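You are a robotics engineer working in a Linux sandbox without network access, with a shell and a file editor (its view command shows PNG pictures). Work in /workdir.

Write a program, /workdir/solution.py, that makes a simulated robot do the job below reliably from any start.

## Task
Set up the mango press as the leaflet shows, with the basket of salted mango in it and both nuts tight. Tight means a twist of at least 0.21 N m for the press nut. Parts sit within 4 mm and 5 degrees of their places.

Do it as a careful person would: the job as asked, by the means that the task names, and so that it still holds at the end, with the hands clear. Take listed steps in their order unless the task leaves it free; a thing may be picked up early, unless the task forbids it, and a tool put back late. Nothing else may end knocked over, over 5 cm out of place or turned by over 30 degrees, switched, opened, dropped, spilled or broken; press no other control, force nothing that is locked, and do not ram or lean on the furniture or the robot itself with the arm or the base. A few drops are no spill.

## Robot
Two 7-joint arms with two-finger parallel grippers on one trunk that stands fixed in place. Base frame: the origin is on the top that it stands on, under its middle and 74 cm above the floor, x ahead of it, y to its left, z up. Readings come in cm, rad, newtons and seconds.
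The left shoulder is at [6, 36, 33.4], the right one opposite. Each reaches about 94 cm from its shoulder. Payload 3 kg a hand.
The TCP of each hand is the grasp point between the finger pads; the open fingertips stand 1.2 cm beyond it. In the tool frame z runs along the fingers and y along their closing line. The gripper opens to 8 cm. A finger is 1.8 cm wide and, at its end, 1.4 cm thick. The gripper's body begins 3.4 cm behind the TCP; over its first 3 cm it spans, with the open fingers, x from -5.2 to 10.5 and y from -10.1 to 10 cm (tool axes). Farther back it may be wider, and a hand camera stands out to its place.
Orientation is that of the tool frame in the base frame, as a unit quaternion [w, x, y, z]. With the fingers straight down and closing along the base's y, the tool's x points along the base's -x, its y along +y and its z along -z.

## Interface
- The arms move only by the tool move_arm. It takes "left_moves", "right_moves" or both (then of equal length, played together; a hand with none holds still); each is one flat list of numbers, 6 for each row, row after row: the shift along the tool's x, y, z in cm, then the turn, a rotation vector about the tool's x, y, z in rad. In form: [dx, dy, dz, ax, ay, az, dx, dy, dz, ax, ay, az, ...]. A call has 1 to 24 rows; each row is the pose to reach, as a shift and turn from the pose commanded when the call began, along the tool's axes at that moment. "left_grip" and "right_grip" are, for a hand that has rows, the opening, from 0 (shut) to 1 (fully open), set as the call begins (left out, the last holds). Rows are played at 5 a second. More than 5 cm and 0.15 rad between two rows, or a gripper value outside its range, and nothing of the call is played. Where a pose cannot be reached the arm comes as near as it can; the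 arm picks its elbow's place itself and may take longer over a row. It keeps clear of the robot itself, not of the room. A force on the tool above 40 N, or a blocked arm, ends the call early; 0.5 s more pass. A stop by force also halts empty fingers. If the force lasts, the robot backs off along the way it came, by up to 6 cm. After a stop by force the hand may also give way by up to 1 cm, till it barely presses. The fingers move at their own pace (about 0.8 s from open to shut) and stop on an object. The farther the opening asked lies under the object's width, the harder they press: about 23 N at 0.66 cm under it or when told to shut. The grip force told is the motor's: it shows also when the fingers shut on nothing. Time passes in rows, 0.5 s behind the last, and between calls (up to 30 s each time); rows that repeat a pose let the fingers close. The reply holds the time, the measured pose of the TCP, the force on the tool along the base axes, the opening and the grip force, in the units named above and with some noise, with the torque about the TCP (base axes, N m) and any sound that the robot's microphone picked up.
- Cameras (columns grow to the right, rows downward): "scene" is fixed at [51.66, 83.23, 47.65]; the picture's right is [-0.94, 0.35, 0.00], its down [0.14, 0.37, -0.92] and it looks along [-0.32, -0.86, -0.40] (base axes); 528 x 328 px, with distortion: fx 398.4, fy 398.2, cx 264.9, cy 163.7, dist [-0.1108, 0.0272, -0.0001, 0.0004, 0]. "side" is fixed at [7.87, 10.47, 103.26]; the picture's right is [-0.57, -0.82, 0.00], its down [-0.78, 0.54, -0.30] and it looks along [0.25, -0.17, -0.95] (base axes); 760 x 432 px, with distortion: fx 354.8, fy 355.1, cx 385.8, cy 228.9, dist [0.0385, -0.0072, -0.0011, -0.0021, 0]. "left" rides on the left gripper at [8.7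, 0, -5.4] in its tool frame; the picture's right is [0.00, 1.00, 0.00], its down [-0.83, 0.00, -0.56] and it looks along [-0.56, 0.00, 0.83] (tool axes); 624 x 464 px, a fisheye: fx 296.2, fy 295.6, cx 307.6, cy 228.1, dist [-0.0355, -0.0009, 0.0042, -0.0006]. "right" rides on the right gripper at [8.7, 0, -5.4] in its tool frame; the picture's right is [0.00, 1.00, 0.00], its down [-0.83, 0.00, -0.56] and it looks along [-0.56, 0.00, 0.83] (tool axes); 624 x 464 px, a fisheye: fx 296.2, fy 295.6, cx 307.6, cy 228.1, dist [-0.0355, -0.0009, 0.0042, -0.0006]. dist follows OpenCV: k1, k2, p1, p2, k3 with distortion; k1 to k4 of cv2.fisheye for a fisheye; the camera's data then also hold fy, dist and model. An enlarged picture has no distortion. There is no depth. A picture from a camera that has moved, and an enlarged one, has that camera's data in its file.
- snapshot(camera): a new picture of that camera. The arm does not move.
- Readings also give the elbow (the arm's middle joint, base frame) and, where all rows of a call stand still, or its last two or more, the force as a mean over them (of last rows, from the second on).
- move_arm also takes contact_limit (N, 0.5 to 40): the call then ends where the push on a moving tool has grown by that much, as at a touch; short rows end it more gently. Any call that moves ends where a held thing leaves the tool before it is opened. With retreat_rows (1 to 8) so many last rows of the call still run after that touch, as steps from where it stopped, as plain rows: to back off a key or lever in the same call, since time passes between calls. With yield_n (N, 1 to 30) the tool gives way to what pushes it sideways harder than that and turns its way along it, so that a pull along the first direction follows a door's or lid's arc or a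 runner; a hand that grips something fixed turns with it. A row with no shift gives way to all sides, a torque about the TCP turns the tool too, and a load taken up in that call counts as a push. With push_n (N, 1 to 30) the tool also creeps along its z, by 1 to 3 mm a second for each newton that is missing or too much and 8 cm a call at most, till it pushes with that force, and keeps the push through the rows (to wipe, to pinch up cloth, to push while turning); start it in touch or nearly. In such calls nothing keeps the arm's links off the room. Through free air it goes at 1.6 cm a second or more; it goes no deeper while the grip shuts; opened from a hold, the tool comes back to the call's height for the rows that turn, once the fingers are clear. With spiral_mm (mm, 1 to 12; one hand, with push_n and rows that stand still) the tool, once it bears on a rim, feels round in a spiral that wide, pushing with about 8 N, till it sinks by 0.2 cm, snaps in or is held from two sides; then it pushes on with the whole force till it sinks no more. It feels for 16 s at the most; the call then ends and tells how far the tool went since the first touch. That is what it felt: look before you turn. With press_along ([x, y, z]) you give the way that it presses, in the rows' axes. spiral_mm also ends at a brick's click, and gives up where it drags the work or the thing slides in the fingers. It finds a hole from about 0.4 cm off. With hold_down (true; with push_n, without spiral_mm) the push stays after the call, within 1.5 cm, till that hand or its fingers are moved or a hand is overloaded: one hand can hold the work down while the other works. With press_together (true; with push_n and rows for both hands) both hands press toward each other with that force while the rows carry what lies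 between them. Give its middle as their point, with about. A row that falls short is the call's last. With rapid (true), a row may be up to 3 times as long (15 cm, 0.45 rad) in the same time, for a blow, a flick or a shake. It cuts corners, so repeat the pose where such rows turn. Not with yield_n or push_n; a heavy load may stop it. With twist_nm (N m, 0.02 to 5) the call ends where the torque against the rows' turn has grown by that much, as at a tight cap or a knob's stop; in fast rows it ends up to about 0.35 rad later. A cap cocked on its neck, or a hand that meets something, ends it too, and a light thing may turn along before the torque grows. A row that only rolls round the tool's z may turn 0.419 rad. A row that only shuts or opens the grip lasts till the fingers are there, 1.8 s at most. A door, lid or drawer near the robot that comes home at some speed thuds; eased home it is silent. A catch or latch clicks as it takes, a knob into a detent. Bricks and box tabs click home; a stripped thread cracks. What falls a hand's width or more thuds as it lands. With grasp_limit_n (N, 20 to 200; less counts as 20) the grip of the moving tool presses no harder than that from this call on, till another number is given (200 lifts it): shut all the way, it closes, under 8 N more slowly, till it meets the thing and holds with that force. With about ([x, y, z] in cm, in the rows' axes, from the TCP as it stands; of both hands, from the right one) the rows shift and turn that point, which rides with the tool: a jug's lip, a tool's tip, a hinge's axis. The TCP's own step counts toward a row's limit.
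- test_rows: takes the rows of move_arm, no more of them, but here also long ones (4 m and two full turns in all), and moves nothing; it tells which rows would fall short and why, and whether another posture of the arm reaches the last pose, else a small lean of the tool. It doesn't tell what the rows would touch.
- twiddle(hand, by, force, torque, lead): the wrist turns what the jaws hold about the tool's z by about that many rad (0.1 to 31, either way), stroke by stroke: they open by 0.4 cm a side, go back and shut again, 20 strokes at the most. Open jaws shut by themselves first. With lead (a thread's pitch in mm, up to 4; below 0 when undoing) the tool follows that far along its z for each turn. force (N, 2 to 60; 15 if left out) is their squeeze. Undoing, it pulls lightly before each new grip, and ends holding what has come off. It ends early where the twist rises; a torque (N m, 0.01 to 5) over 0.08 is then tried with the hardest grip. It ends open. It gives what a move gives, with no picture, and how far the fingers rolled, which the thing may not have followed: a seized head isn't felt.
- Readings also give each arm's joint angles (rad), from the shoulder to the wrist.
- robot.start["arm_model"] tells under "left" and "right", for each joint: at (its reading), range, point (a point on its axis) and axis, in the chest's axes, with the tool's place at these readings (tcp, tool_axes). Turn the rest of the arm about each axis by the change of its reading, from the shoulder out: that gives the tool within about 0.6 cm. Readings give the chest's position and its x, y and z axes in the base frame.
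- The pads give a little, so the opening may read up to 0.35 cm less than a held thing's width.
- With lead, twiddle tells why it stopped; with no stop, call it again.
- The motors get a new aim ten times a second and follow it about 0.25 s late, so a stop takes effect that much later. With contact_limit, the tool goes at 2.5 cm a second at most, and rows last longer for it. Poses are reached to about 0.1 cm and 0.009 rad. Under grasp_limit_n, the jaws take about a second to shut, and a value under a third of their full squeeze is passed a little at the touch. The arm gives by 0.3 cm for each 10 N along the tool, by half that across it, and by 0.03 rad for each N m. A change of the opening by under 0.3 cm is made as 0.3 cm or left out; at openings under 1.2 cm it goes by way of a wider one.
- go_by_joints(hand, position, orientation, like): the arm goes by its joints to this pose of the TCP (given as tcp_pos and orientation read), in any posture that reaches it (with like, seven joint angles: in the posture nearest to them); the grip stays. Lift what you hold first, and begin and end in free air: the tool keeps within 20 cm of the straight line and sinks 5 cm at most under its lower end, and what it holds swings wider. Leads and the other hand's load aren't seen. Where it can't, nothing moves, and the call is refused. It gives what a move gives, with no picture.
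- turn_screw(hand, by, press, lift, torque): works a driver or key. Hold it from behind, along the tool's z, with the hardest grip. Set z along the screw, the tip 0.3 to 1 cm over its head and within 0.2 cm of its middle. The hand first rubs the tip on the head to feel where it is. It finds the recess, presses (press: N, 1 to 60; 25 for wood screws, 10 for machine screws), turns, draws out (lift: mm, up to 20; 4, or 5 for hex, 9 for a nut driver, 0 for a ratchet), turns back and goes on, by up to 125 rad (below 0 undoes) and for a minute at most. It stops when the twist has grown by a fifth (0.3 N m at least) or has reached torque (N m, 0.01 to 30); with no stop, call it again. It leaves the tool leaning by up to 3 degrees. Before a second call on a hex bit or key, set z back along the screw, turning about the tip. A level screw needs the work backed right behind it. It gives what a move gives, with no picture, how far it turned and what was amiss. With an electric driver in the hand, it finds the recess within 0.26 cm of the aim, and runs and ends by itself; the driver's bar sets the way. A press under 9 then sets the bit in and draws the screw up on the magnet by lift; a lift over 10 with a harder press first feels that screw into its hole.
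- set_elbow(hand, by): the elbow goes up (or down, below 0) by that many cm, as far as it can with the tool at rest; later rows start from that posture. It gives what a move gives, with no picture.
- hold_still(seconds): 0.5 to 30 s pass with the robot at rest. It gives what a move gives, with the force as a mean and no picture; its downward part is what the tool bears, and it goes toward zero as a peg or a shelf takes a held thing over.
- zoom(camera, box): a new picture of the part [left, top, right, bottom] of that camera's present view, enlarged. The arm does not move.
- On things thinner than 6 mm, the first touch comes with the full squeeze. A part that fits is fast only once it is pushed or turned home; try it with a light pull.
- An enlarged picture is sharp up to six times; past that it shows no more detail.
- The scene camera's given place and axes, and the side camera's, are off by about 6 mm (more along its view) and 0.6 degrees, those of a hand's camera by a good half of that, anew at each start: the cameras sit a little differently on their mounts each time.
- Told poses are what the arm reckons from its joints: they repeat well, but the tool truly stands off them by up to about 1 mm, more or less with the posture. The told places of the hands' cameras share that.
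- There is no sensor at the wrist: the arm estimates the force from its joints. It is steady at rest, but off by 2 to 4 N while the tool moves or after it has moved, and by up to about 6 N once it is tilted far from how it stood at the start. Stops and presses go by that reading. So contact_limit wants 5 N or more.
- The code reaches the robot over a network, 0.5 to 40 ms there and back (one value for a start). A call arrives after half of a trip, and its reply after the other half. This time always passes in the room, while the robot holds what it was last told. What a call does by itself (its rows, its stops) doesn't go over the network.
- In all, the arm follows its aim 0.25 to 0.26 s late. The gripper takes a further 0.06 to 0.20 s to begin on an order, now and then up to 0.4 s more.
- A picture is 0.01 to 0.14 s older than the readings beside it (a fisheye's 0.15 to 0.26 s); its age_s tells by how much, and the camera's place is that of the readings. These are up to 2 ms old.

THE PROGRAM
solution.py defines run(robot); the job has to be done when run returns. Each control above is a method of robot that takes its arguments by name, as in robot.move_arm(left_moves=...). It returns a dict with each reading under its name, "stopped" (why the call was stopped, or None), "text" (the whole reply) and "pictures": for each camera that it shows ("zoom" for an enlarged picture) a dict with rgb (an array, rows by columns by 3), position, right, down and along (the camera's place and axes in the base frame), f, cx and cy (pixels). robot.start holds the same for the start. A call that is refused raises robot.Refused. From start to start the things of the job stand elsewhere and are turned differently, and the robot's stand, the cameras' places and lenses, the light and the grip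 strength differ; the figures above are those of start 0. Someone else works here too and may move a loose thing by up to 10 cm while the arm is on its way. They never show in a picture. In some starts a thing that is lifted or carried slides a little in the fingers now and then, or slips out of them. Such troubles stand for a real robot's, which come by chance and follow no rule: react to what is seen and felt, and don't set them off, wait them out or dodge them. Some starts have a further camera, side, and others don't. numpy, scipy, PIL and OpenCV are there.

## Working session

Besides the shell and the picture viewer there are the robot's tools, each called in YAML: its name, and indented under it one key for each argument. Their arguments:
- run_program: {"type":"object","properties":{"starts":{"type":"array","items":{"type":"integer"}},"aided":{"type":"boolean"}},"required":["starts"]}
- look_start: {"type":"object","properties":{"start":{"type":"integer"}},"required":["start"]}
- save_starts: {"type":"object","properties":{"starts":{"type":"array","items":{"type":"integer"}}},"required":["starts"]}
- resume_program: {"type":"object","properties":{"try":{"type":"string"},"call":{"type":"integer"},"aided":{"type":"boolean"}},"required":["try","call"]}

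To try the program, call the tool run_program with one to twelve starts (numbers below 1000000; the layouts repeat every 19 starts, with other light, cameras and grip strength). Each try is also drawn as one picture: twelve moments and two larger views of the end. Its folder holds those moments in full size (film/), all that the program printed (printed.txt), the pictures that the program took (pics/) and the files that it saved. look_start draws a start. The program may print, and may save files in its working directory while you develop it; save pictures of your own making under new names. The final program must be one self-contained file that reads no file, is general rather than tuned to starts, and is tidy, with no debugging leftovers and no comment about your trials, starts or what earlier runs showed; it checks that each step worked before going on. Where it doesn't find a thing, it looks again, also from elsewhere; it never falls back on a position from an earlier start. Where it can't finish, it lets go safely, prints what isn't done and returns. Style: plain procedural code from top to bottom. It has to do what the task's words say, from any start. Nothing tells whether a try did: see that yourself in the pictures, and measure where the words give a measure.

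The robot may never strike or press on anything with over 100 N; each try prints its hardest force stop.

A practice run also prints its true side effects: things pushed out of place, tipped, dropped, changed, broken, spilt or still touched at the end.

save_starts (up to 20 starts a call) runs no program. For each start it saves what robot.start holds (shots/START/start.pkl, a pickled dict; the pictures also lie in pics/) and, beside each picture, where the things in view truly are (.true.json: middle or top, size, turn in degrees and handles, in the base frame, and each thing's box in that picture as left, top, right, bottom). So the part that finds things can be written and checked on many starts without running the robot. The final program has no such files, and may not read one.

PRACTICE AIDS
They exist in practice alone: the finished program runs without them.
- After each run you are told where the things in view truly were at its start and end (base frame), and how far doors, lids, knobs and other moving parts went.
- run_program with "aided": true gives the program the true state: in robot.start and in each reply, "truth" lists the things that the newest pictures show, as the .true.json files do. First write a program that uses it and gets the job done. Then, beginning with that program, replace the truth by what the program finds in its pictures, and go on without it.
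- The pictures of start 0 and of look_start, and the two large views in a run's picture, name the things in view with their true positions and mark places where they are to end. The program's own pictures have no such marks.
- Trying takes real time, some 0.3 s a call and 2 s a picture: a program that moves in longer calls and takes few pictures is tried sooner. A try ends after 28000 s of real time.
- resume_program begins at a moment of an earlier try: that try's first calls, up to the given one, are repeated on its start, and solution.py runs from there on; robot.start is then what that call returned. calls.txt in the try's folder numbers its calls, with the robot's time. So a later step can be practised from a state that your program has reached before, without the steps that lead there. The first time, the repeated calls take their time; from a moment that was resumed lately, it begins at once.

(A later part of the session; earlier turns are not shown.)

```bash
cd /workdir && cat mk.sh && wc -l src/*.py && cat src/a_head.py src/b_arm.py
```

```text
#!/bin/bash
# mk.sh dev | final
cd /workdir; cat src/a_head.py src/b_arm.py src/c_vision.py src/d_job.py > solution.py
[ "$1" = dev ] && cat src/z_dev.py >> solution.py
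python3 -c "import solution" && rm -rf __pycache__ && wc -l solution.py
  148 src/a_head.py
  122 src/aided_job.py
   52 src/aided_survey.py
  281 src/b_arm.py
  343 src/c_vision.py
  281 src/d_job.py
   24 src/t_elbow.py
   17 src/t_elbow2.py
   21 src/t_park.py
   54 src/z_dev.py
 1343 total
"""Sets up the mango press: dish, basket, plate, block, bar, then both nuts tight.

Lengths are in cm, angles in rad, poses are 4 x 4 matrices in the base frame.
A part's frame lies in the middle of its foot, with z up.
"""
from itertools import product
from types import SimpleNamespace as Record

import cv2
import numpy as np
from scipy.spatial.transform import Rotation

DEG = np.pi / 180
HANDS = ("left", "right")
SIDE = {"left": 1, "right": -1}
SHOULDER = {"left": np.array([6.0, 36.0, 33.4]), "right": np.array([6.0, -36.0, 33.4])}
FLIP = np.diag([-1.0, 1.0, -1.0, 1.0])

BOARD_TOP = 0.8
POST = 7.8
POST_TOP = 16.5
PITCH_MM = 1.25
NUT_SEAT = 15.4
# The twist asked of the wrist: 0.21 N m at the nut, plus the friction in the arm's joints.
TIGHT_NM = 0.3

# A shape is a list of tiers: (x, y, size, bottom, top). The size is a radius or a
# pair of half lengths.
SHAPES = {
    "board": [(0, 0, (12.0, 33.0), 0, 0.8)],
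    "bed": [(0, 0, (6.6, 10.8), 0.05, 2.6)]
    + [(0, y, *tier) for y in (-POST, POST) for tier in ((0.8, 2.6, 12.97), (0.4, 12.97, 15.6))],
    "dish": [(0, 0, 5.2, 0.25, 2.57)],
    "basket": [(0, 0, 4.0, 0.05, 6.95)],
    "plate": [(0, 0, 3.6, 0.12, 0.8), (0, 0, 1.1, 0.8, 2.82)],
    "block": [(0, 0, 2.0, 0.05, 4.36), (0, 0, 0.6, 4.4, 5.25)],
    "bar": [(0, 0, (9.8, 1.4), 0, 1.6)],
    "nut": [(0, 0, 1.47, 0.4, 1.38)],
}

# Further edges on top faces: (x, y, size, z).
MARKS = {
    "dish": [(0, 0, 5.0, 2.6)],
    "basket": [(0, 0, 3.75, 7.0)],
    "plate": [(0, 0, 0.9, 3.0)],
    "block": [(0, 0, 0.4, 5.4)],
    "bar": [(-POST, 0, 0.55, 1.6), (0, 0, 0.7, 1.6), (POST, 0, 0.55, 1.6)],
    "nut": [(0, 0, 0.42, 1.38)],
}

# The colour seen from above: the ranges of its hue (degrees from red) and its saturation.
GREY, BROWN = ((-180, 180), (0, 0.18)), ((15, 54), (0.14, 2))
TINTS = {"board": GREY, "bed": GREY, "dish": GREY, "basket": ((72, 150), (0.2, 2)),
         "plate": ((52, 71), (0.24, 2)), "block": BROWN, "bar": BROWN, "nut": ((66, 100), (0.2, 2))}

# height: of the part; grip: height of the grasp point over its foot; offsets: of its
# middle from the grasp point (tool x, y); width: between the pads; entry, seat: height
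# of its foot where it meets the press and where it rests; yaws: of the hand at the
# press, in degrees.
PARTS = {
    "dish": Record(height=2.6, grip=2.1, offsets=[(0, 5.1), (0, -5.1)], width=0.3,
                   leans=(0,), entry=3.4, seat=2.9, yaws=(-105, -90, -75, 75, 90, 105)),
    "basket": Record(height=7.0, grip=6.5, offsets=[(0, 3.88), (0, -3.88)], width=0.3,
                     leans=(0,), entry=4.6, seat=3.3, yaws=(-105, -90, -75, 75, 90, 105)),
    "plate": Record(height=3.0, grip=2.5, offsets=[(0, 0)], width=2.2,
                    leans=(0, -10, 10, -20, 20), entry=10.3, seat=8.5, yaws=(-130, -50, 50, 130)),
    "block": Record(height=5.4, grip=3.6, offsets=[(0, 0)], width=4.0,
                    leans=(0, -12, 12, -24, 24), entry=11.5, seat=9.3, yaws=(-130, -50, 50, 130)),
    "bar": Record(height=1.6, grip=1.4, offsets=[(x, 0) for x in (0, -3, 3, -5.5, 5.5, -8, 8)],
                  width=2.8, leans=(0, -8, 8), entry=POST_TOP, seat=13.8, yaws=(-90, 90)),
    "nut": Record(height=1.4, grip=1.35, offsets=[(0, 0)], width=2.9,
                  leans=(0, -10, 10, -20, 20, -30, 30), entry=POST_TOP, seat=16.1, yaws=range(-180, 180, 30)),
}


class Trouble(Exception):
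    """A step cannot be finished."""


# ---------------------------------------------------------------- geometry

def frame(x=0.0, y=0.0, z=0.0, yaw=0.0):
    c, s = np.cos(yaw), np.sin(yaw)
    return np.array([[c, -s, 0, x], [s, c, 0, y], [0, 0, 1, z], [0, 0, 0, 1]])


def nudge(shift_and_turn):
    pose = frame(*shift_and_turn[:3])
    pose[:3, :3] = Rotation.from_rotvec(shift_and_turn[3:]).as_matrix()
    return pose


def inverse(pose):
    return np.linalg.inv(pose)


def apply(pose, points):
    return points @ pose[:3, :3].T + pose[:3, 3]


def turn_of(pose):
    return Rotation.from_matrix(pose[:3, :3]).as_rotvec()


def yaw_of(pose):
    return np.arctan2(pose[1, 0], pose[0, 0])


def tilt_of(pose):
    return np.arccos(min(1.0, abs(pose[2, 2])))


def wrap(angle):
    return (angle + np.pi) % (2 * np.pi) - np.pi


def apart(a, b):
    """Level distance between two poses."""
    return np.linalg.norm(a[:2, 3] - b[:2, 3])


def at_height(pose, z):
    return frame(z=z - pose[2, 3]) @ pose


def drawn_back(pose, z):
    """The tool's pose, moved along its own axis to that height."""
    return pose @ frame(z=(z - pose[2, 3]) / pose[2, 2])


def outline(size, spacing):
    """Points round a circle or a rectangle, and their outward normals."""
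    if np.isscalar(size):
        count = 4 * max(3, round(np.pi * size / 2 / spacing))
        angles = (np.arange(count) + 0.5) * 2 * np.pi / count
        normals = np.stack([np.cos(angles), np.sin(angles), 0 * angles], -1)
        return size * normals, normals
    points, normals = [], []
    for axis in (0, 1):
        count = max(3, round(2 * size[1 - axis] / spacing))
        for sign in (-1, 1):
            normal = sign * np.eye(3)[axis]
            for along in ((np.arange(count) + 0.5) * 2 / count - 1) * size[1 - axis]:
                points.append(size[axis] * normal + along * np.eye(3)[1 - axis])
                normals.append(normal)
    return np.array(points), np.array(normals)


# ---------------------------------------------------------------- moving the arms

def call(job, control, **arguments):
    reply = getattr(job.robot, control)(**arguments)
    if "left_tcp_pos" in reply:
        job.readings = reply
    return reply


def tool(job, hand):
    w, x, y, z = job.readings[hand + "_orientation"]
    pose = frame(*job.readings[hand + "_tcp_pos"])
    pose[:3, :3] = Rotation.from_quat([x, y, z, w]).as_matrix()
    return pose


def opening(job, hand):
    return job.readings[hand + "_opening"]


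def azimuth(hand, pose):
    x, y = pose[:2, 3] - SHOULDER[hand][:2]
    return np.arctan2(y, x)


def wrist_turn(hand, pose):
    """How far the last joint stands from the middle of its range at this pose."""
    return wrap(yaw_of(pose @ FLIP) - azimuth(hand, pose) + SIDE[hand] * 45 * DEG)


def upright_joints(hand, pose):
    """The joint angles that reach this pose with the elbow straight up."""
    out = np.linalg.norm(pose[:2, 3] - SHOULDER[hand][:2]) - 8.8
    up = pose[2, 3] + 20.7 - SHOULDER[hand][2]
    span = np.hypot(out, up)
    lean = np.arctan2(out, up) - np.arccos(np.clip((span ** 2 - 476) / (65.4 * span), -1, 1))
    bend = np.arccos(np.clip((span ** 2 - 2614) / 2570, -1, 1))
    shoulder, elbow = lean - 0.255, bend + 0.467
    return [-SIDE[hand] * azimuth(hand, pose), shoulder, 0.0, elbow, 0.0, np.pi - shoulder - elbow,
            SIDE[hand] * wrist_turn(hand, pose) - 45 * DEG]


def between(hand, start, goal, step, turn_step=0.13):
    """Poses along the straight way, turning the way that the wrist's range allows."""
    spin = (azimuth(hand, goal) + wrist_turn(hand, goal)
            - azimuth(hand, start) - wrist_turn(hand, start))
    lean = turn_of(frame(yaw=-spin) @ goal @ inverse(start))
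    shift = goal[:3, 3] - start[:3, 3]
    count = 1 + int(max(np.linalg.norm(shift) / step, (abs(spin) + np.linalg.norm(lean)) / turn_step))
    poses = []
    for t in np.arange(1, count + 1) / count:
        pose = frame(yaw=t * spin) @ nudge(np.r_[0, 0, 0, t * lean]) @ start
        pose[:3, 3] = start[:3, 3] + t * shift
        poses.append(pose)
    return poses


def rows_for(start, poses):
    rows, last = [], np.zeros(3)
    for pose in poses:
        relative = inverse(start) @ pose
        turn = turn_of(relative)
        if np.linalg.norm(turn - last) > np.pi:
            turn = turn - 2 * np.pi * turn / np.linalg.norm(turn)
        rows += [float(value) for value in (*relative[:3, 3], *turn)]
        last = turn
    return rows


def play(job, hand, poses, **options):
    """Runs through the poses; tells why the arm stopped early, or None."""
    for first in range(0, len(poses), 22):
        rows = rows_for(tool(job, hand), poses[first:first + 22])
        stopped = call(job, "move_arm", **{hand + "_moves": rows}, **options)["stopped"]
        if stopped:
            return stopped
    return None


def move(job, hand, goal, step=3.0, **options):
    stopped = play(job, hand, between(hand, tool(job, hand), goal, step), **options)
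    if not stopped and np.linalg.norm(tool(job, hand)[:3, 3] - goal[:3, 3]) > 0.7:
        return "the arm fell short"
    return stopped


def settle(job, hand, goal):
    """Takes out what is left of the error after a move."""
    for _ in range(3):
        error = inverse(tool(job, hand)) @ goal
        if np.linalg.norm(error[:3, 3]) < 0.03 and np.linalg.norm(turn_of(error)) < 0.003:
            break
        stopped = move(job, hand, goal, step=0.5)
        if stopped:
            return stopped
    return None


def set_jaws(job, hand, width):
    """Opens or shuts the fingers where the hand stands."""
    return call(job, "move_arm", **{hand + "_moves": [0.0] * 6,
                                    hand + "_grip": float(np.clip(width / 8, 0, 1))})["stopped"]


def rise(job, hand, z, step=2.0):
    here = tool(job, hand)
    return move(job, hand, drawn_back(here, z), step) if here[2, 3] < z - 0.5 else None


def straighten_elbow(job, hand):
    """An elbow that has swung aside would swing out farther as the arm draws back."""
    if abs(job.readings[hand + "_joint angles"][2]) < 0.5:
        return None
    stopped = rise(job, hand, TRAVEL + 6)
    if stopped:
        return stopped
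    here = {"position": job.readings[hand + "_tcp_pos"], "orientation": job.readings[hand + "_orientation"]}
    like = [float(angle) for angle in upright_joints(hand, tool(job, hand))]
    try:
        return call(job, "go_by_joints", hand=hand, like=like, **here)["stopped"]
    except job.robot.Refused:
        return call(job, "set_elbow", hand=hand, by=20)["stopped"]


def travel(job, hand, goal, step=3.5):
    """Takes the empty hand over the press to a pose in free air."""
    return rise(job, hand, TRAVEL) or straighten_elbow(job, hand) or move(job, hand, goal, step)


def must(stopped, doing):
    if stopped:
        raise Trouble(f"while {doing}: {stopped.split(';')[0]}")


def pointing_down(x, y, z, yaw):
    return frame(x, y, z, yaw) @ FLIP


def aside(hand):
    return pointing_down(58, 26 * SIDE[hand], 39, 0)


def other(hand):
    return "left" if hand == "right" else "right"


# ---------------------------------------------------------------- planning

TRAVEL = 21.0


def carry_height(name):
    return max(TRAVEL, POST_TOP + 2.0 + PARTS[name].grip)


def free_width(name):
    return PARTS[name].width + 2.0


def obstacles(job, but=None):
    """Points along the upper edges of all that the hand has to keep clear of."""
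    things = [("bed", job.bed)] + job.loose + [(name, job.bed @ pose) for name, pose in job.built]
    points = [apply(pose, outline(size, 0.5)[0] + [x, y, top])
              for name, pose in things if pose is not but
              for x, y, size, _, top in SHAPES[name]]
    y, z = (grid.ravel() for grid in np.meshgrid(np.arange(-36.0, 37), np.arange(0.0, 27)))
    leaflet = apply(job.board, np.stack([12.8 + 0.53 * z, y, z], -1))
    mast = outline(6.0, 1.0)[0] + [3, 0, 99]
    return np.vstack(points + [leaflet, mast])


def clearance(hand, pose, width, points):
    """The least gap between those points and the hand and wrist at this pose."""
    in_hand = apply(inverse(pose), points)
    in_arm = apply(frame(yaw=azimuth(hand, pose) - yaw_of(pose @ FLIP)), in_hand)
    # Each piece: its range in x and in y, a rounding, and how far it reaches along z.
    pieces = [
        (in_hand, (-0.9, 0.9), (-width / 2 - 1.4, width / 2 + 1.4), 0, 1.2),
        (in_hand, (-1.2, 1.2), (-width / 2 - 2.8, width / 2 + 2.8), 0, -0.6),
        (in_hand, (-2.6, 2.6), (-10.2, 10.2), 0, -3.4),
        (in_hand, (-5.3, 10.6), (-1.7, 1.7), 0, -3.4),
        (in_hand, (0.0, 0.0), (0.0, 4.2), 5.0, -9.0),
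        (in_arm, (0.0, 10.0), (-3.0, 3.0), 5.5, -15.0),
    ]
    gaps = []
    for local, (x0, x1), (y0, y1), rounding, low in pieces:
        beyond = np.maximum(np.maximum([x0, y0] - local[:, :2], local[:, :2] - [x1, y1]), 0)
        gaps.append(np.maximum(np.linalg.norm(beyond, axis=1) - rounding, local[:, 2] - low).min())
    return min(gaps)


def elbow_is_free(job, hand, pose):
    """The right elbow must not lean back toward the wall beside the table."""
    lean = 32.7 * np.sin(upright_joints(hand, pose)[1] + 0.255)
    return hand == "left" or lean * np.sin(azimuth(hand, pose)) > job.board[1, 3] - 12.5


def in_reach(job, hand, waypoints):
    start = last = tool(job, hand)
    if last[2, 3] < TRAVEL - 0.5:
        waypoints = [drawn_back(last, TRAVEL)] + waypoints
    poses = []
    for pose in waypoints:
        if abs(wrist_turn(hand, pose)) > 155 * DEG:
            return False
        if not all(elbow_is_free(job, hand, on_way) for on_way in between(hand, last, pose, 5.0, 9.0)):
            return False
        poses += between(hand, last, pose, 99.0, 1.5)
        last = pose
    try:
        reply = call(job, "test_rows", **{hand + "_moves": rows_for(start, poses)})
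    except job.robot.Refused:
        return False
    return "fall short" not in reply["text"]


def awkwardness(hand, pose, width, points):
    """A cost for working at this pose; infinite where the hand has no room."""
    room = clearance(hand, pose, width, points)
    if room < 0.4:
        return np.inf
    distance = np.linalg.norm(pose[:2, 3] - SHOULDER[hand][:2])
    return (4 / min(room, 3.0) + (wrist_turn(hand, pose) / (100 * DEG)) ** 2
            + max(0, 36 - distance, distance - 66) / 3)


def plan_carry(job, name, place, seat):
    """Chooses the hand, its hold on the part, and its yaw at both ends of the way."""
    part, width, height = PARTS[name], free_width(name), carry_height(name)
    points = obstacles(job, but=place)
    pick_yaws = yaw_of(place) + np.array([0, np.pi]) if name == "bar" else np.arange(24) * 15 * DEG
    choices = {hand: [] for hand in HANDS}
    for hand in HANDS:
        for (x, y), lean in product(part.offsets, part.leans):
            grip = part.grip + 1.2 * (np.cos(lean * DEG) - 1) + 0.9 * abs(np.sin(lean * DEG))
            hold = nudge([0, 0, 0, 0, lean * DEG, 0]) @ frame(x, y, grip) @ FLIP
            rests = [job.bed @ seat @ frame(yaw=yaw * DEG) @ inverse(hold) for yaw in part.yaws]
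            rest_cost = [awkwardness(hand, pose, width, points[points[:, 2] > pose[2, 3]]) for pose in rests]
            for yaw in pick_yaws:
                grasp = frame(*place[:3, 3], yaw) @ inverse(hold)
                cost = awkwardness(hand, grasp, width, points) + abs(x) / 2 + abs(lean) / 5 + (hand != job.hand) / 2
                cost += 10 * sum(hand == by and np.abs(pose - grasp).max() < 0.5 for by, pose in job.barred)
                for rest, extra, rest_yaw in zip(rests, rest_cost, part.yaws):
                    swing = abs(wrap(rest_yaw * DEG - yaw)) * (3 if name == "bar" else 0.2)
                    if cost + extra < np.inf:
                        choices[hand].append(Record(cost=cost + extra + swing, name=name, hand=hand, hold=hold,
                                                    grasp=grasp, rest=rest, seat=seat @ frame(yaw=rest_yaw * DEG)))
    for hand in sorted(HANDS, key=lambda hand: min([c.cost for c in choices[hand]], default=np.inf)):
        if choices[hand]:
            take_turn(job, hand)
        failed = []
        for choice in sorted(choices[hand], key=lambda choice: choice.cost):
            if any(pose is choice.grasp or pose is choice.rest for pose in failed):
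                continue
            above = drawn_back(choice.grasp, height)
            if not in_reach(job, hand, [above, choice.grasp]):
                failed.append(choice.grasp)
            elif not in_reach(job, hand, [above, at_height(choice.rest, height), choice.rest]):
                failed.append(choice.rest)
            else:
                return choice
    raise Trouble(f"neither hand can get at the {name}")


def take_turn(job, hand):
    """Makes this the working hand; the other one waits aside."""
    idle = other(hand)
    if np.linalg.norm(tool(job, idle)[:3, 3] - aside(idle)[:3, 3]) > 1:
        must(travel(job, idle, aside(idle)), f"taking the {idle} arm aside")
    job.hand = hand


def go_to(job, options):
    """Takes the first hand that can follow its waypoints to the first of them, and names it."""
    for hand, waypoints in options:
        take_turn(job, hand)
        if in_reach(job, hand, waypoints) and not travel(job, hand, waypoints[0]):
            return hand
    return None
```

```bash
cd /workdir && cat src/c_vision.py
```

```text
# ---------------------------------------------------------------- seeing

SURE = 0.35


def look(job, hand):
    call(job, "hold_still", seconds=0.5)
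    picture = call(job, "snapshot", camera=hand)["pictures"][hand]
    return make_view(picture, job.mount[hand], tool(job, hand), opening(job, hand))


def make_view(picture, mount, tool_pose, width):
    told = np.eye(4)
    told[:3] = np.column_stack([picture[key] for key in ("right", "down", "along", "position")])
    image = cv2.GaussianBlur(picture["rgb"].astype(np.float32), (0, 0), 0.6)
    slope = [cv2.Sobel(image, -1, *axis) / 8 for axis in ((1, 0), (0, 1))]
    busy = np.sqrt((slope[0] ** 2 + slope[1] ** 2).mean(-1)) / (image.mean(-1) + 25)
    hand = [(0, 0, (2.6, 10.2), -12.0, -3.4)]
    for sign in (-1, 1):
        hand += [(0, sign * (width / 2 + 0.7), (0.9, 0.7), -0.7, 1.2),
                 (0, sign * (width / 2 + 1.7), (1.1, 1.2), -3.4, -0.6)]
    return Record(lens=picture, image=image, busy=busy, eye=told @ mount, tool=tool_pose, hand=hand)


def project(view, points):
    x, y, z = np.moveaxis(apply(inverse(view.eye), points), -1, 0)
    lens, off_axis = view.lens, np.hypot(x, y) + 1e-9
    angle = np.arctan2(off_axis, z)
    scale = angle * np.polyval([*lens["dist"][::-1], 1], np.minimum(angle, 1.3) ** 2) / off_axis
    return np.stack([lens["cx"] + lens["f"] * x * scale, lens["cy"] + lens["fy"] * y * scale], -1)


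def sample(image, pixels):
    pixels = pixels.astype(np.float32)
    return cv2.remap(image, pixels[..., 0], pixels[..., 1], cv2.INTER_LINEAR, borderMode=cv2.BORDER_REPLICATE)


def behind(points, eye, tiers, pose, margin):
    """Which of the points this shape hides from the eye."""
    start = apply(inverse(pose), points)
    ray = apply(inverse(pose), eye[:3, 3]) - start + 1e-9
    hidden = np.zeros(start.shape[:-1], bool)
    for x, y, size, bottom, top in tiers:
        half = np.r_[np.broadcast_to(size, 2), (top - bottom) / 2] + margin
        offset = start - [x, y, (top + bottom) / 2]
        crossings = (-offset - half * np.sign(ray)) / ray, (-offset + half * np.sign(ray)) / ray
        first, last = np.maximum(crossings[0].max(-1), 0), np.minimum(crossings[1].min(-1), 1)
        hit = first < last
        if np.isscalar(size):
            nearest = -(offset * ray)[..., :2].sum(-1) / (ray[..., :2] ** 2).sum(-1)
            closest = offset + np.clip(nearest, first, last)[..., None] * ray
            hit &= np.linalg.norm(closest[..., :2], axis=-1) < half[0]
        hidden |= hit
    return hidden


def in_sight(view, points, screens):
    """Which of the points the picture shows; screens are the things that may hide them."""
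    pixels, lens = project(view, points), view.lens
    height, width = view.image.shape[:2]
    shown = ((pixels > 4) & (pixels < [width - 5, height - 5])).all(-1)
    shown &= np.linalg.norm(pixels - [width / 2, height / 2], axis=-1) < 0.485 * width
    shown &= ~behind(points, view.eye, view.hand, view.tool, 0.1)
    for name, pose in screens:
        shown &= ~behind(points, view.eye, SHAPES[name], pose, 0.15)
    return shown


def edges(view, name, pose):
    """Points on the edges that this part turns to the camera, and their directions."""
    camera = apply(inverse(pose), view.eye[:3, 3])
    spacing = np.clip(np.linalg.norm(camera) / 60, 0.15, 0.6)
    points, directions = [], []
    rings = list(MARKS.get(name, []))
    for x, y, size, bottom, top in SHAPES[name]:
        rings += [(x, y, size, bottom), (x, y, size, top)]
        across = camera[:2] - [x, y]
        if np.isscalar(size) and np.linalg.norm(across) > 1.2 * size:
            heights = np.arange(bottom + spacing, top - spacing / 2, spacing)
            for sign in (-1, 1):
                angle = np.arctan2(across[1], across[0]) + sign * np.arccos(size / np.linalg.norm(across))
                points += [(x + size * np.cos(angle), y + size * np.sin(angle), z) for z in heights]
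                directions += [(0, 0, 1)] * len(heights)
    for x, y, size, z in rings:
        ring, normals = outline(size, spacing)
        points += list(ring + [x, y, z])
        directions += list(np.cross([0, 0, 1], normals))
    points, directions = np.array(points), np.array(directions)
    shown = ~behind(apply(pose, points), view.eye, SHAPES[name], pose, -0.02)
    return points[shown], directions[shown]


def edge_marks(view, name, pose_at, guess, screens, reach):
    """Looks across each edge of the model for edges in the picture.

    Gives their offsets in pixels, their strengths, and how the offsets change with the
    numbers that set the pose.
    """
    pose = pose_at(guess)
    points, directions = edges(view, name, pose)
    shown = in_sight(view, apply(pose, points), screens)
    points, directions = points[shown], directions[shown]
    if not shown.any():
        return np.zeros((0, 5)), np.zeros((0, 5)), np.zeros((0, len(guess)))
    pixels = project(view, apply(pose, points))
    along = project(view, apply(pose, points + 0.01 * directions)) - pixels
    along /= np.linalg.norm(along, axis=1, keepdims=True) + 1e-9
    across = along[:, ::-1] * [1, -1]
    slopes = np.stack([((project(view, apply(pose_at(guess + step), points)) - pixels) * across).sum(1)
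                       for step in 1e-4 * np.eye(len(guess))], -1) / 1e-4
    offsets = np.arange(-reach - 7, reach + 7.1, 0.5)
    lines = pixels[:, None] + offsets[:, None] * across[:, None]
    colours = np.mean([sample(view.image, lines + step * along[:, None]) for step in (-1.2, 0, 1.2)], 0)
    change = np.sqrt(((colours[:, 2:] - colours[:, :-2]) ** 2).mean(-1))
    contrast = change / (colours[:, 1:-1].mean(-1) + 25)
    # A true outline is plain on one side at least, which the granite's specks are not.
    busy = cv2.blur(sample(view.busy, lines[:, 1:-1]), (7, 1))
    clutter = np.minimum(busy[:, 3:-23], busy[:, 23:-3])
    before, here, after = change[:, 12:-14], change[:, 13:-13], change[:, 14:-12]
    contrast = contrast[:, 13:-13] * ((here > before) & (here >= after))
    strengths = contrast ** 2 / (contrast ** 2 + 0.02 ** 2 + (2 * clutter) ** 2)
    places = offsets[14:-14] + 0.25 * (after - before) / np.maximum(2 * here - before - after, 1e-6)
    best = np.argsort(-strengths, axis=1)[:, :5]
    return np.take_along_axis(places, best, 1), np.take_along_axis(strengths, best, 1), slopes


def agreement(places, strengths, expected, blur):
    return strengths * np.exp(-0.5 * ((places - expected[..., None]) / blur) ** 2)


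def fit(sights, spread, reach=8, search=True):
    """The numbers, each about 0 within its spread, that lay the models on the pictures.

    A sight is (view, name, pose as a function of the numbers, screens). Also gives the
    share of the edges that was found and how many points were in sight.
    """
    spread = np.asarray(spread, float)
    guess = np.zeros(len(spread))
    for reach, blurs in ((reach, np.geomspace(2.5 if search else reach / 2, 1, 8)), (4, (1.0, 0.8, 0.7, 0.7))):
        marks = [edge_marks(view, name, pose_at, guess, screens, reach) for view, name, pose_at, screens in sights]
        places, strengths, slopes = (np.concatenate(column) for column in zip(*marks))
        if len(places) < 12:
            return guess, 0.0, len(places)
        steps = np.zeros((1, len(spread)))
        if search:
            steps = np.random.default_rng(0).normal(size=(600, len(spread))) * spread
            steps[0] = 0
            merit = agreement(places, strengths, steps @ slopes.T, 1.5).max(-1).mean(-1)
            steps, search = steps[np.argsort(-merit)[:12]], False
        for blur in blurs:
            weights = agreement(places, strengths, steps @ slopes.T, blur) ** 2
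            normal = np.einsum("sn,ni,nj->sij", weights.max(-1), slopes, slopes) + np.diag(spread ** -2)
            targets = (weights * places).sum(-1) / (weights.sum(-1) + 1e-12)
            pull = (weights.max(-1) * targets) @ slopes - guess / spread ** 2
            steps = np.linalg.solve(normal, pull[..., None])[..., 0]
        support = agreement(places, strengths, steps @ slopes.T, 0.8).max(-1).mean(-1)
        best = np.argmax(support - 0.002 * (((guess + steps) / spread) ** 2).sum(-1))
        guess = guess + steps[best]
    return guess, support[best], len(places)


def refine(view, name, pose, screens, spread, reach=8):
    """The part's pose, free by that spread in each of its six ways, and the fit's support."""
    spread = np.maximum(spread, 1e-5)
    change, support, _ = fit([(view, name, lambda change: pose @ nudge(change), screens)], spread, reach)
    return pose @ nudge(change), support


def tinted(view, pixels, name):
    """Which of the pixels have the look of this thing's top face."""
    red, green, blue = np.moveaxis(np.log(sample(view.image, pixels) + 8), -1, 0)
    hue, saturation = np.arctan2(green - blue, red - green) / DEG, np.hypot(green - blue, red - green)
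    (h0, h1), (s0, s1) = TINTS[name]
    fits = (h0 <= hue) & (hue <= h1) & (s0 <= saturation) & (saturation <= s1)
    if name == "bed":
        fits &= sample(cv2.medianBlur(view.busy, 5), pixels) > 0.02
    return fits


def top_face(name):
    _, _, size, _, top = SHAPES[name][0]
    return np.vstack([outline(share * np.asarray(size)[()], 0.2)[0] for share in (0.55, 0.85)]) + [0, 0, top]


def scan(view, name, foot, yaws, area, screens, count):
    """The likeliest poses of a thing that stands at this height, by its top face seen from above.

    The area is (x from, x to, y from, y to).
    """
    _, _, size, _, top = SHAPES[name][0]
    cell = 0.2 if np.min(size) < 6 else 0.5
    xs, ys = np.arange(*area[:2], cell), np.arange(*area[2:], cell)
    grid = np.stack(np.broadcast_arrays(xs[:, None], ys, foot + top), -1)
    shown = in_sight(view, grid, screens).astype(np.float32)
    pixels = project(view, grid)
    image = sample(cv2.GaussianBlur(view.image, (0, 0), 4 * cell), pixels)
    dx, dy = (cv2.Sobel(image, -1, *axis) / 8 for axis in ((0, 1), (1, 0)))
    power = (dx ** 2 + dy ** 2).mean(-1) + (0.025 * (image.mean(-1) + 25)) ** 2
    layers = [(dx ** 2 - dy ** 2).mean(-1) / power, (2 * dx * dy).mean(-1) / power, 1, tinted(view, pixels, name)]
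    layers = [(layer * shown).astype(np.float32) for layer in layers]
    rings = [(0, 0, size)] + [mark[:3] for mark in MARKS.get(name, []) if abs(mark[3] - top) < 0.1]
    half = int(np.linalg.norm(size) / cell) + 2
    best, best_yaw = np.zeros(shown.shape), np.zeros(shown.shape)
    for yaw in yaws:
        kernels = np.zeros((5, 2 * half + 1, 2 * half + 1), np.float32)
        for x, y, ring in rings:
            points, normals = outline(ring, cell / 2)
            nx, ny, _ = apply(frame(yaw=yaw), normals).T
            cells = tuple(np.rint(apply(frame(yaw=yaw), points + [x, y, 0])[:, :2].T / cell + half).astype(int))
            for kernel, weight in zip(kernels, (nx ** 2 - ny ** 2, 2 * nx * ny, 1)):
                np.add.at(kernel, cells, weight / np.sqrt(len(points)))
        face = apply(frame(yaw=yaw), top_face(name))
        np.add.at(kernels[3], tuple(np.rint(face[:, :2].T / cell + half).astype(int)), 1 / len(face))
        kernels[:3] /= kernels[2].sum()
        a, b, seen, tint = (cv2.filter2D(layer, -1, kernel, borderType=cv2.BORDER_CONSTANT)
                            for layer, kernel in zip(layers, kernels))
        score = (a + b) / np.maximum(seen, 0.7) * (0.3 + 0.7 * np.minimum(1, tint / np.maximum(seen, 0.5)))
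        best, best_yaw = np.maximum(best, score), np.where(score > best, yaw, best_yaw)
    peaks = np.argwhere((best == cv2.dilate(best, np.ones((9, 9)))) & (best > 0.1))
    peaks = sorted(map(tuple, peaks), key=lambda peak: -best[peak])[:count]
    return [(frame(xs[i], ys[j], foot, best_yaw[i, j]), best[i, j]) for i, j in peaks]


def merit(view, name, pose, screens, support):
    """How sure it is that the thing stands there: by its edges, its colour and its dark holes."""
    face = apply(pose, top_face(name))
    shown, pixels = in_sight(view, face, screens), project(view, face)[None]
    share = (tinted(view, pixels, name)[0] & shown).sum() / max(shown.sum(), 0.5 * len(face))
    sure = support * min(1, 0.2 + share * (2 if name == "basket" else 1))
    if name in ("bar", "nut"):
        holes = apply(pose, np.array([(x, y, z) for x, y, _, z in MARKS[name]]))
        red = view.image[..., 0]
        dark = sample(red, project(view, holes)[None]) < 0.8 * np.median(sample(red, pixels))
        sure *= 0.3 + 0.7 * dark.mean()
    return sure


def standing(job):
    """The press and all that is on it."""
    return [("bed", job.bed)] + [(name, job.bed @ pose) for name, pose in job.built]


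def locate(job, view, name, guess, screens, spread):
    """Lays the model of a loose thing on the picture, near the guess. Gives its pose and merit."""
    x, y, _ = np.abs(apply(inverse(job.board), guess[:3, 3]))
    guess = at_height(guess, BOARD_TOP if x < 12.5 and y < 33.5 else 0)
    turn = 0 if np.isscalar(SHAPES[name][0][2]) else spread / 12
    reach = np.clip(2.5 * spread * view.lens["f"] / np.linalg.norm(view.eye[:3, 3] - guess[:3, 3]), 5, 18)
    pose, support = refine(view, name, guess, screens, [spread, spread, 0.03, 0, 0, turn], round(reach))
    return pose, merit(view, name, pose, screens, support)


def find(job, view, name, screens):
    """Searches the work area for a part. Gives poses and merits."""
    x, y = job.board[:2, 3]
    yaws = np.arange(0, 180, 4) * DEG if name == "bar" else [0]
    guesses = scan(view, name, BOARD_TOP, yaws, (x - 25, x + 19, y - 46, y + 46), screens, 6)
    found = []
    for guess, _ in guesses:
        pose, sure = locate(job, view, name, guess, screens, 0.35)
        ray = view.eye[:3, 3] - pose[:3, 3]
        found.append((pose, sure * min(1, ray[2] / np.linalg.norm(ray) / 0.7) ** 2))
    return found


def calibrate(views, bed, board):
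    """Finds how the camera sits on the hand from its views of the bed and the board.

    The numbers are six for the camera, three each for the bed and the board, and three
    for the arm's own error in each view.
    """
    def pose_at(index, base, first):
        def pose(t):
            eye, (x, y, yaw) = views[index].eye, t[first:first + 3]
            arm = frame(*t[12 + 3 * index:15 + 3 * index])
            return eye @ inverse(eye @ nudge(t[:6])) @ arm @ base @ frame(x, y, 0, yaw)
        return pose

    sights = [(view, "bed", pose_at(i, bed, 6), []) for i, view in enumerate(views)]
    sights += [(view, "board", pose_at(i, board, 9), [("bed", bed)]) for i, view in enumerate(views)]
    spread = [0.25, 0.25, 0.6] + [0.006] * 3 + [0.5, 0.5, 0.02] * 2 + [0.02] * 3 * len(views)
    t, support, _ = fit(sights, spread, 18, search=False)
    return nudge(t[:6]), bed @ frame(t[6], t[7], 0, t[8]), board @ frame(t[9], t[10], 0, t[11]), support


def find_base(views, name):
    """Finds the board or the bare bed in these views, or gives None."""
    foot, step = (0, 2) if name == "board" else (BOARD_TOP, 5)
    best, most = None, SURE
    for view in views:
        for guess, _ in scan(view, name, foot, np.arange(-20, 21, step) * DEG, (0, 65, -60, 60), [], 3):
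            fits = [refine(each, name, guess, [], [0.7, 0.7, 0.03, 0, 0, 0.03], 14) for each in views]
            sure = np.mean([merit(each, name, pose, [], support) for each, (pose, support) in zip(views, fits)])
            if sure > most:
                best, most = at_height(fits[0][0], foot), sure
    return best


def fit_press(job, view, guess, screens, spread):
    """Lays the model of the press as built so far on the picture. Gives the bed's pose and the support."""
    base = at_height(guess, BOARD_TOP)
    pieces = [("bed", np.eye(4))] + job.built
    sights = [(view, name, lambda t, piece=piece: base @ frame(*t) @ piece,
               screens + [(kind, base @ pose) for kind, pose in pieces if pose is not piece])
              for name, piece in pieces]
    t, support, _ = fit(sights, [spread, spread, 0.06, spread / 20], 8 if spread < 0.3 else 18)
    return base @ frame(*t), support


def track_press(job, view, screens):
    """Notes where the press stands now. Tells how far it has moved."""
    bed, support = fit_press(job, view, job.bed, screens, 0.15)
    if support < 0.48:
        x, y = job.bed[:2, 3]
        yaws = yaw_of(job.bed) + np.arange(-30, 31, 5) * DEG
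        for guess, _ in scan(view, "bed", BOARD_TOP, yaws, (x - 25, x + 25, y - 28, y + 28), screens, 3):
            rough, _ = fit_press(job, view, guess, screens, 0.7)
            elsewhere, better = fit_press(job, view, rough, screens, 0.15)
            if better > support + 0.03:
                bed, support = elsewhere, better
    if support < SURE:
        raise Trouble("the press cannot be made out")
    moved, job.bed = apart(bed, job.bed), bed
    return moved


def see_held(view, name, hold):
    """How the part lies in the fingers, and the fit's support."""
    def held(t):
        return nudge(t) @ hold

    spread = [0.15, 0.08, 0.3, 0.004] + ([0.02, 0.03] if name == "bar" else [0.008, 1e-5])
    t, support, _ = fit([(view, name, lambda t: view.tool @ held(t), [])], spread, 18)
    return held(t), support


def see_seated(job, view, name, seat):
    """How far the part stands off its seat on the press, or None where it does not show there."""
    track_press(job, view, [(name, job.bed @ seat)])
    pose, support = refine(view, name, job.bed @ seat, standing(job), [0.1, 0.1, 0.3, 0.02, 0.02, 0.01], 14)
    return inverse(job.bed @ seat) @ pose if support > 0.42 else None
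```

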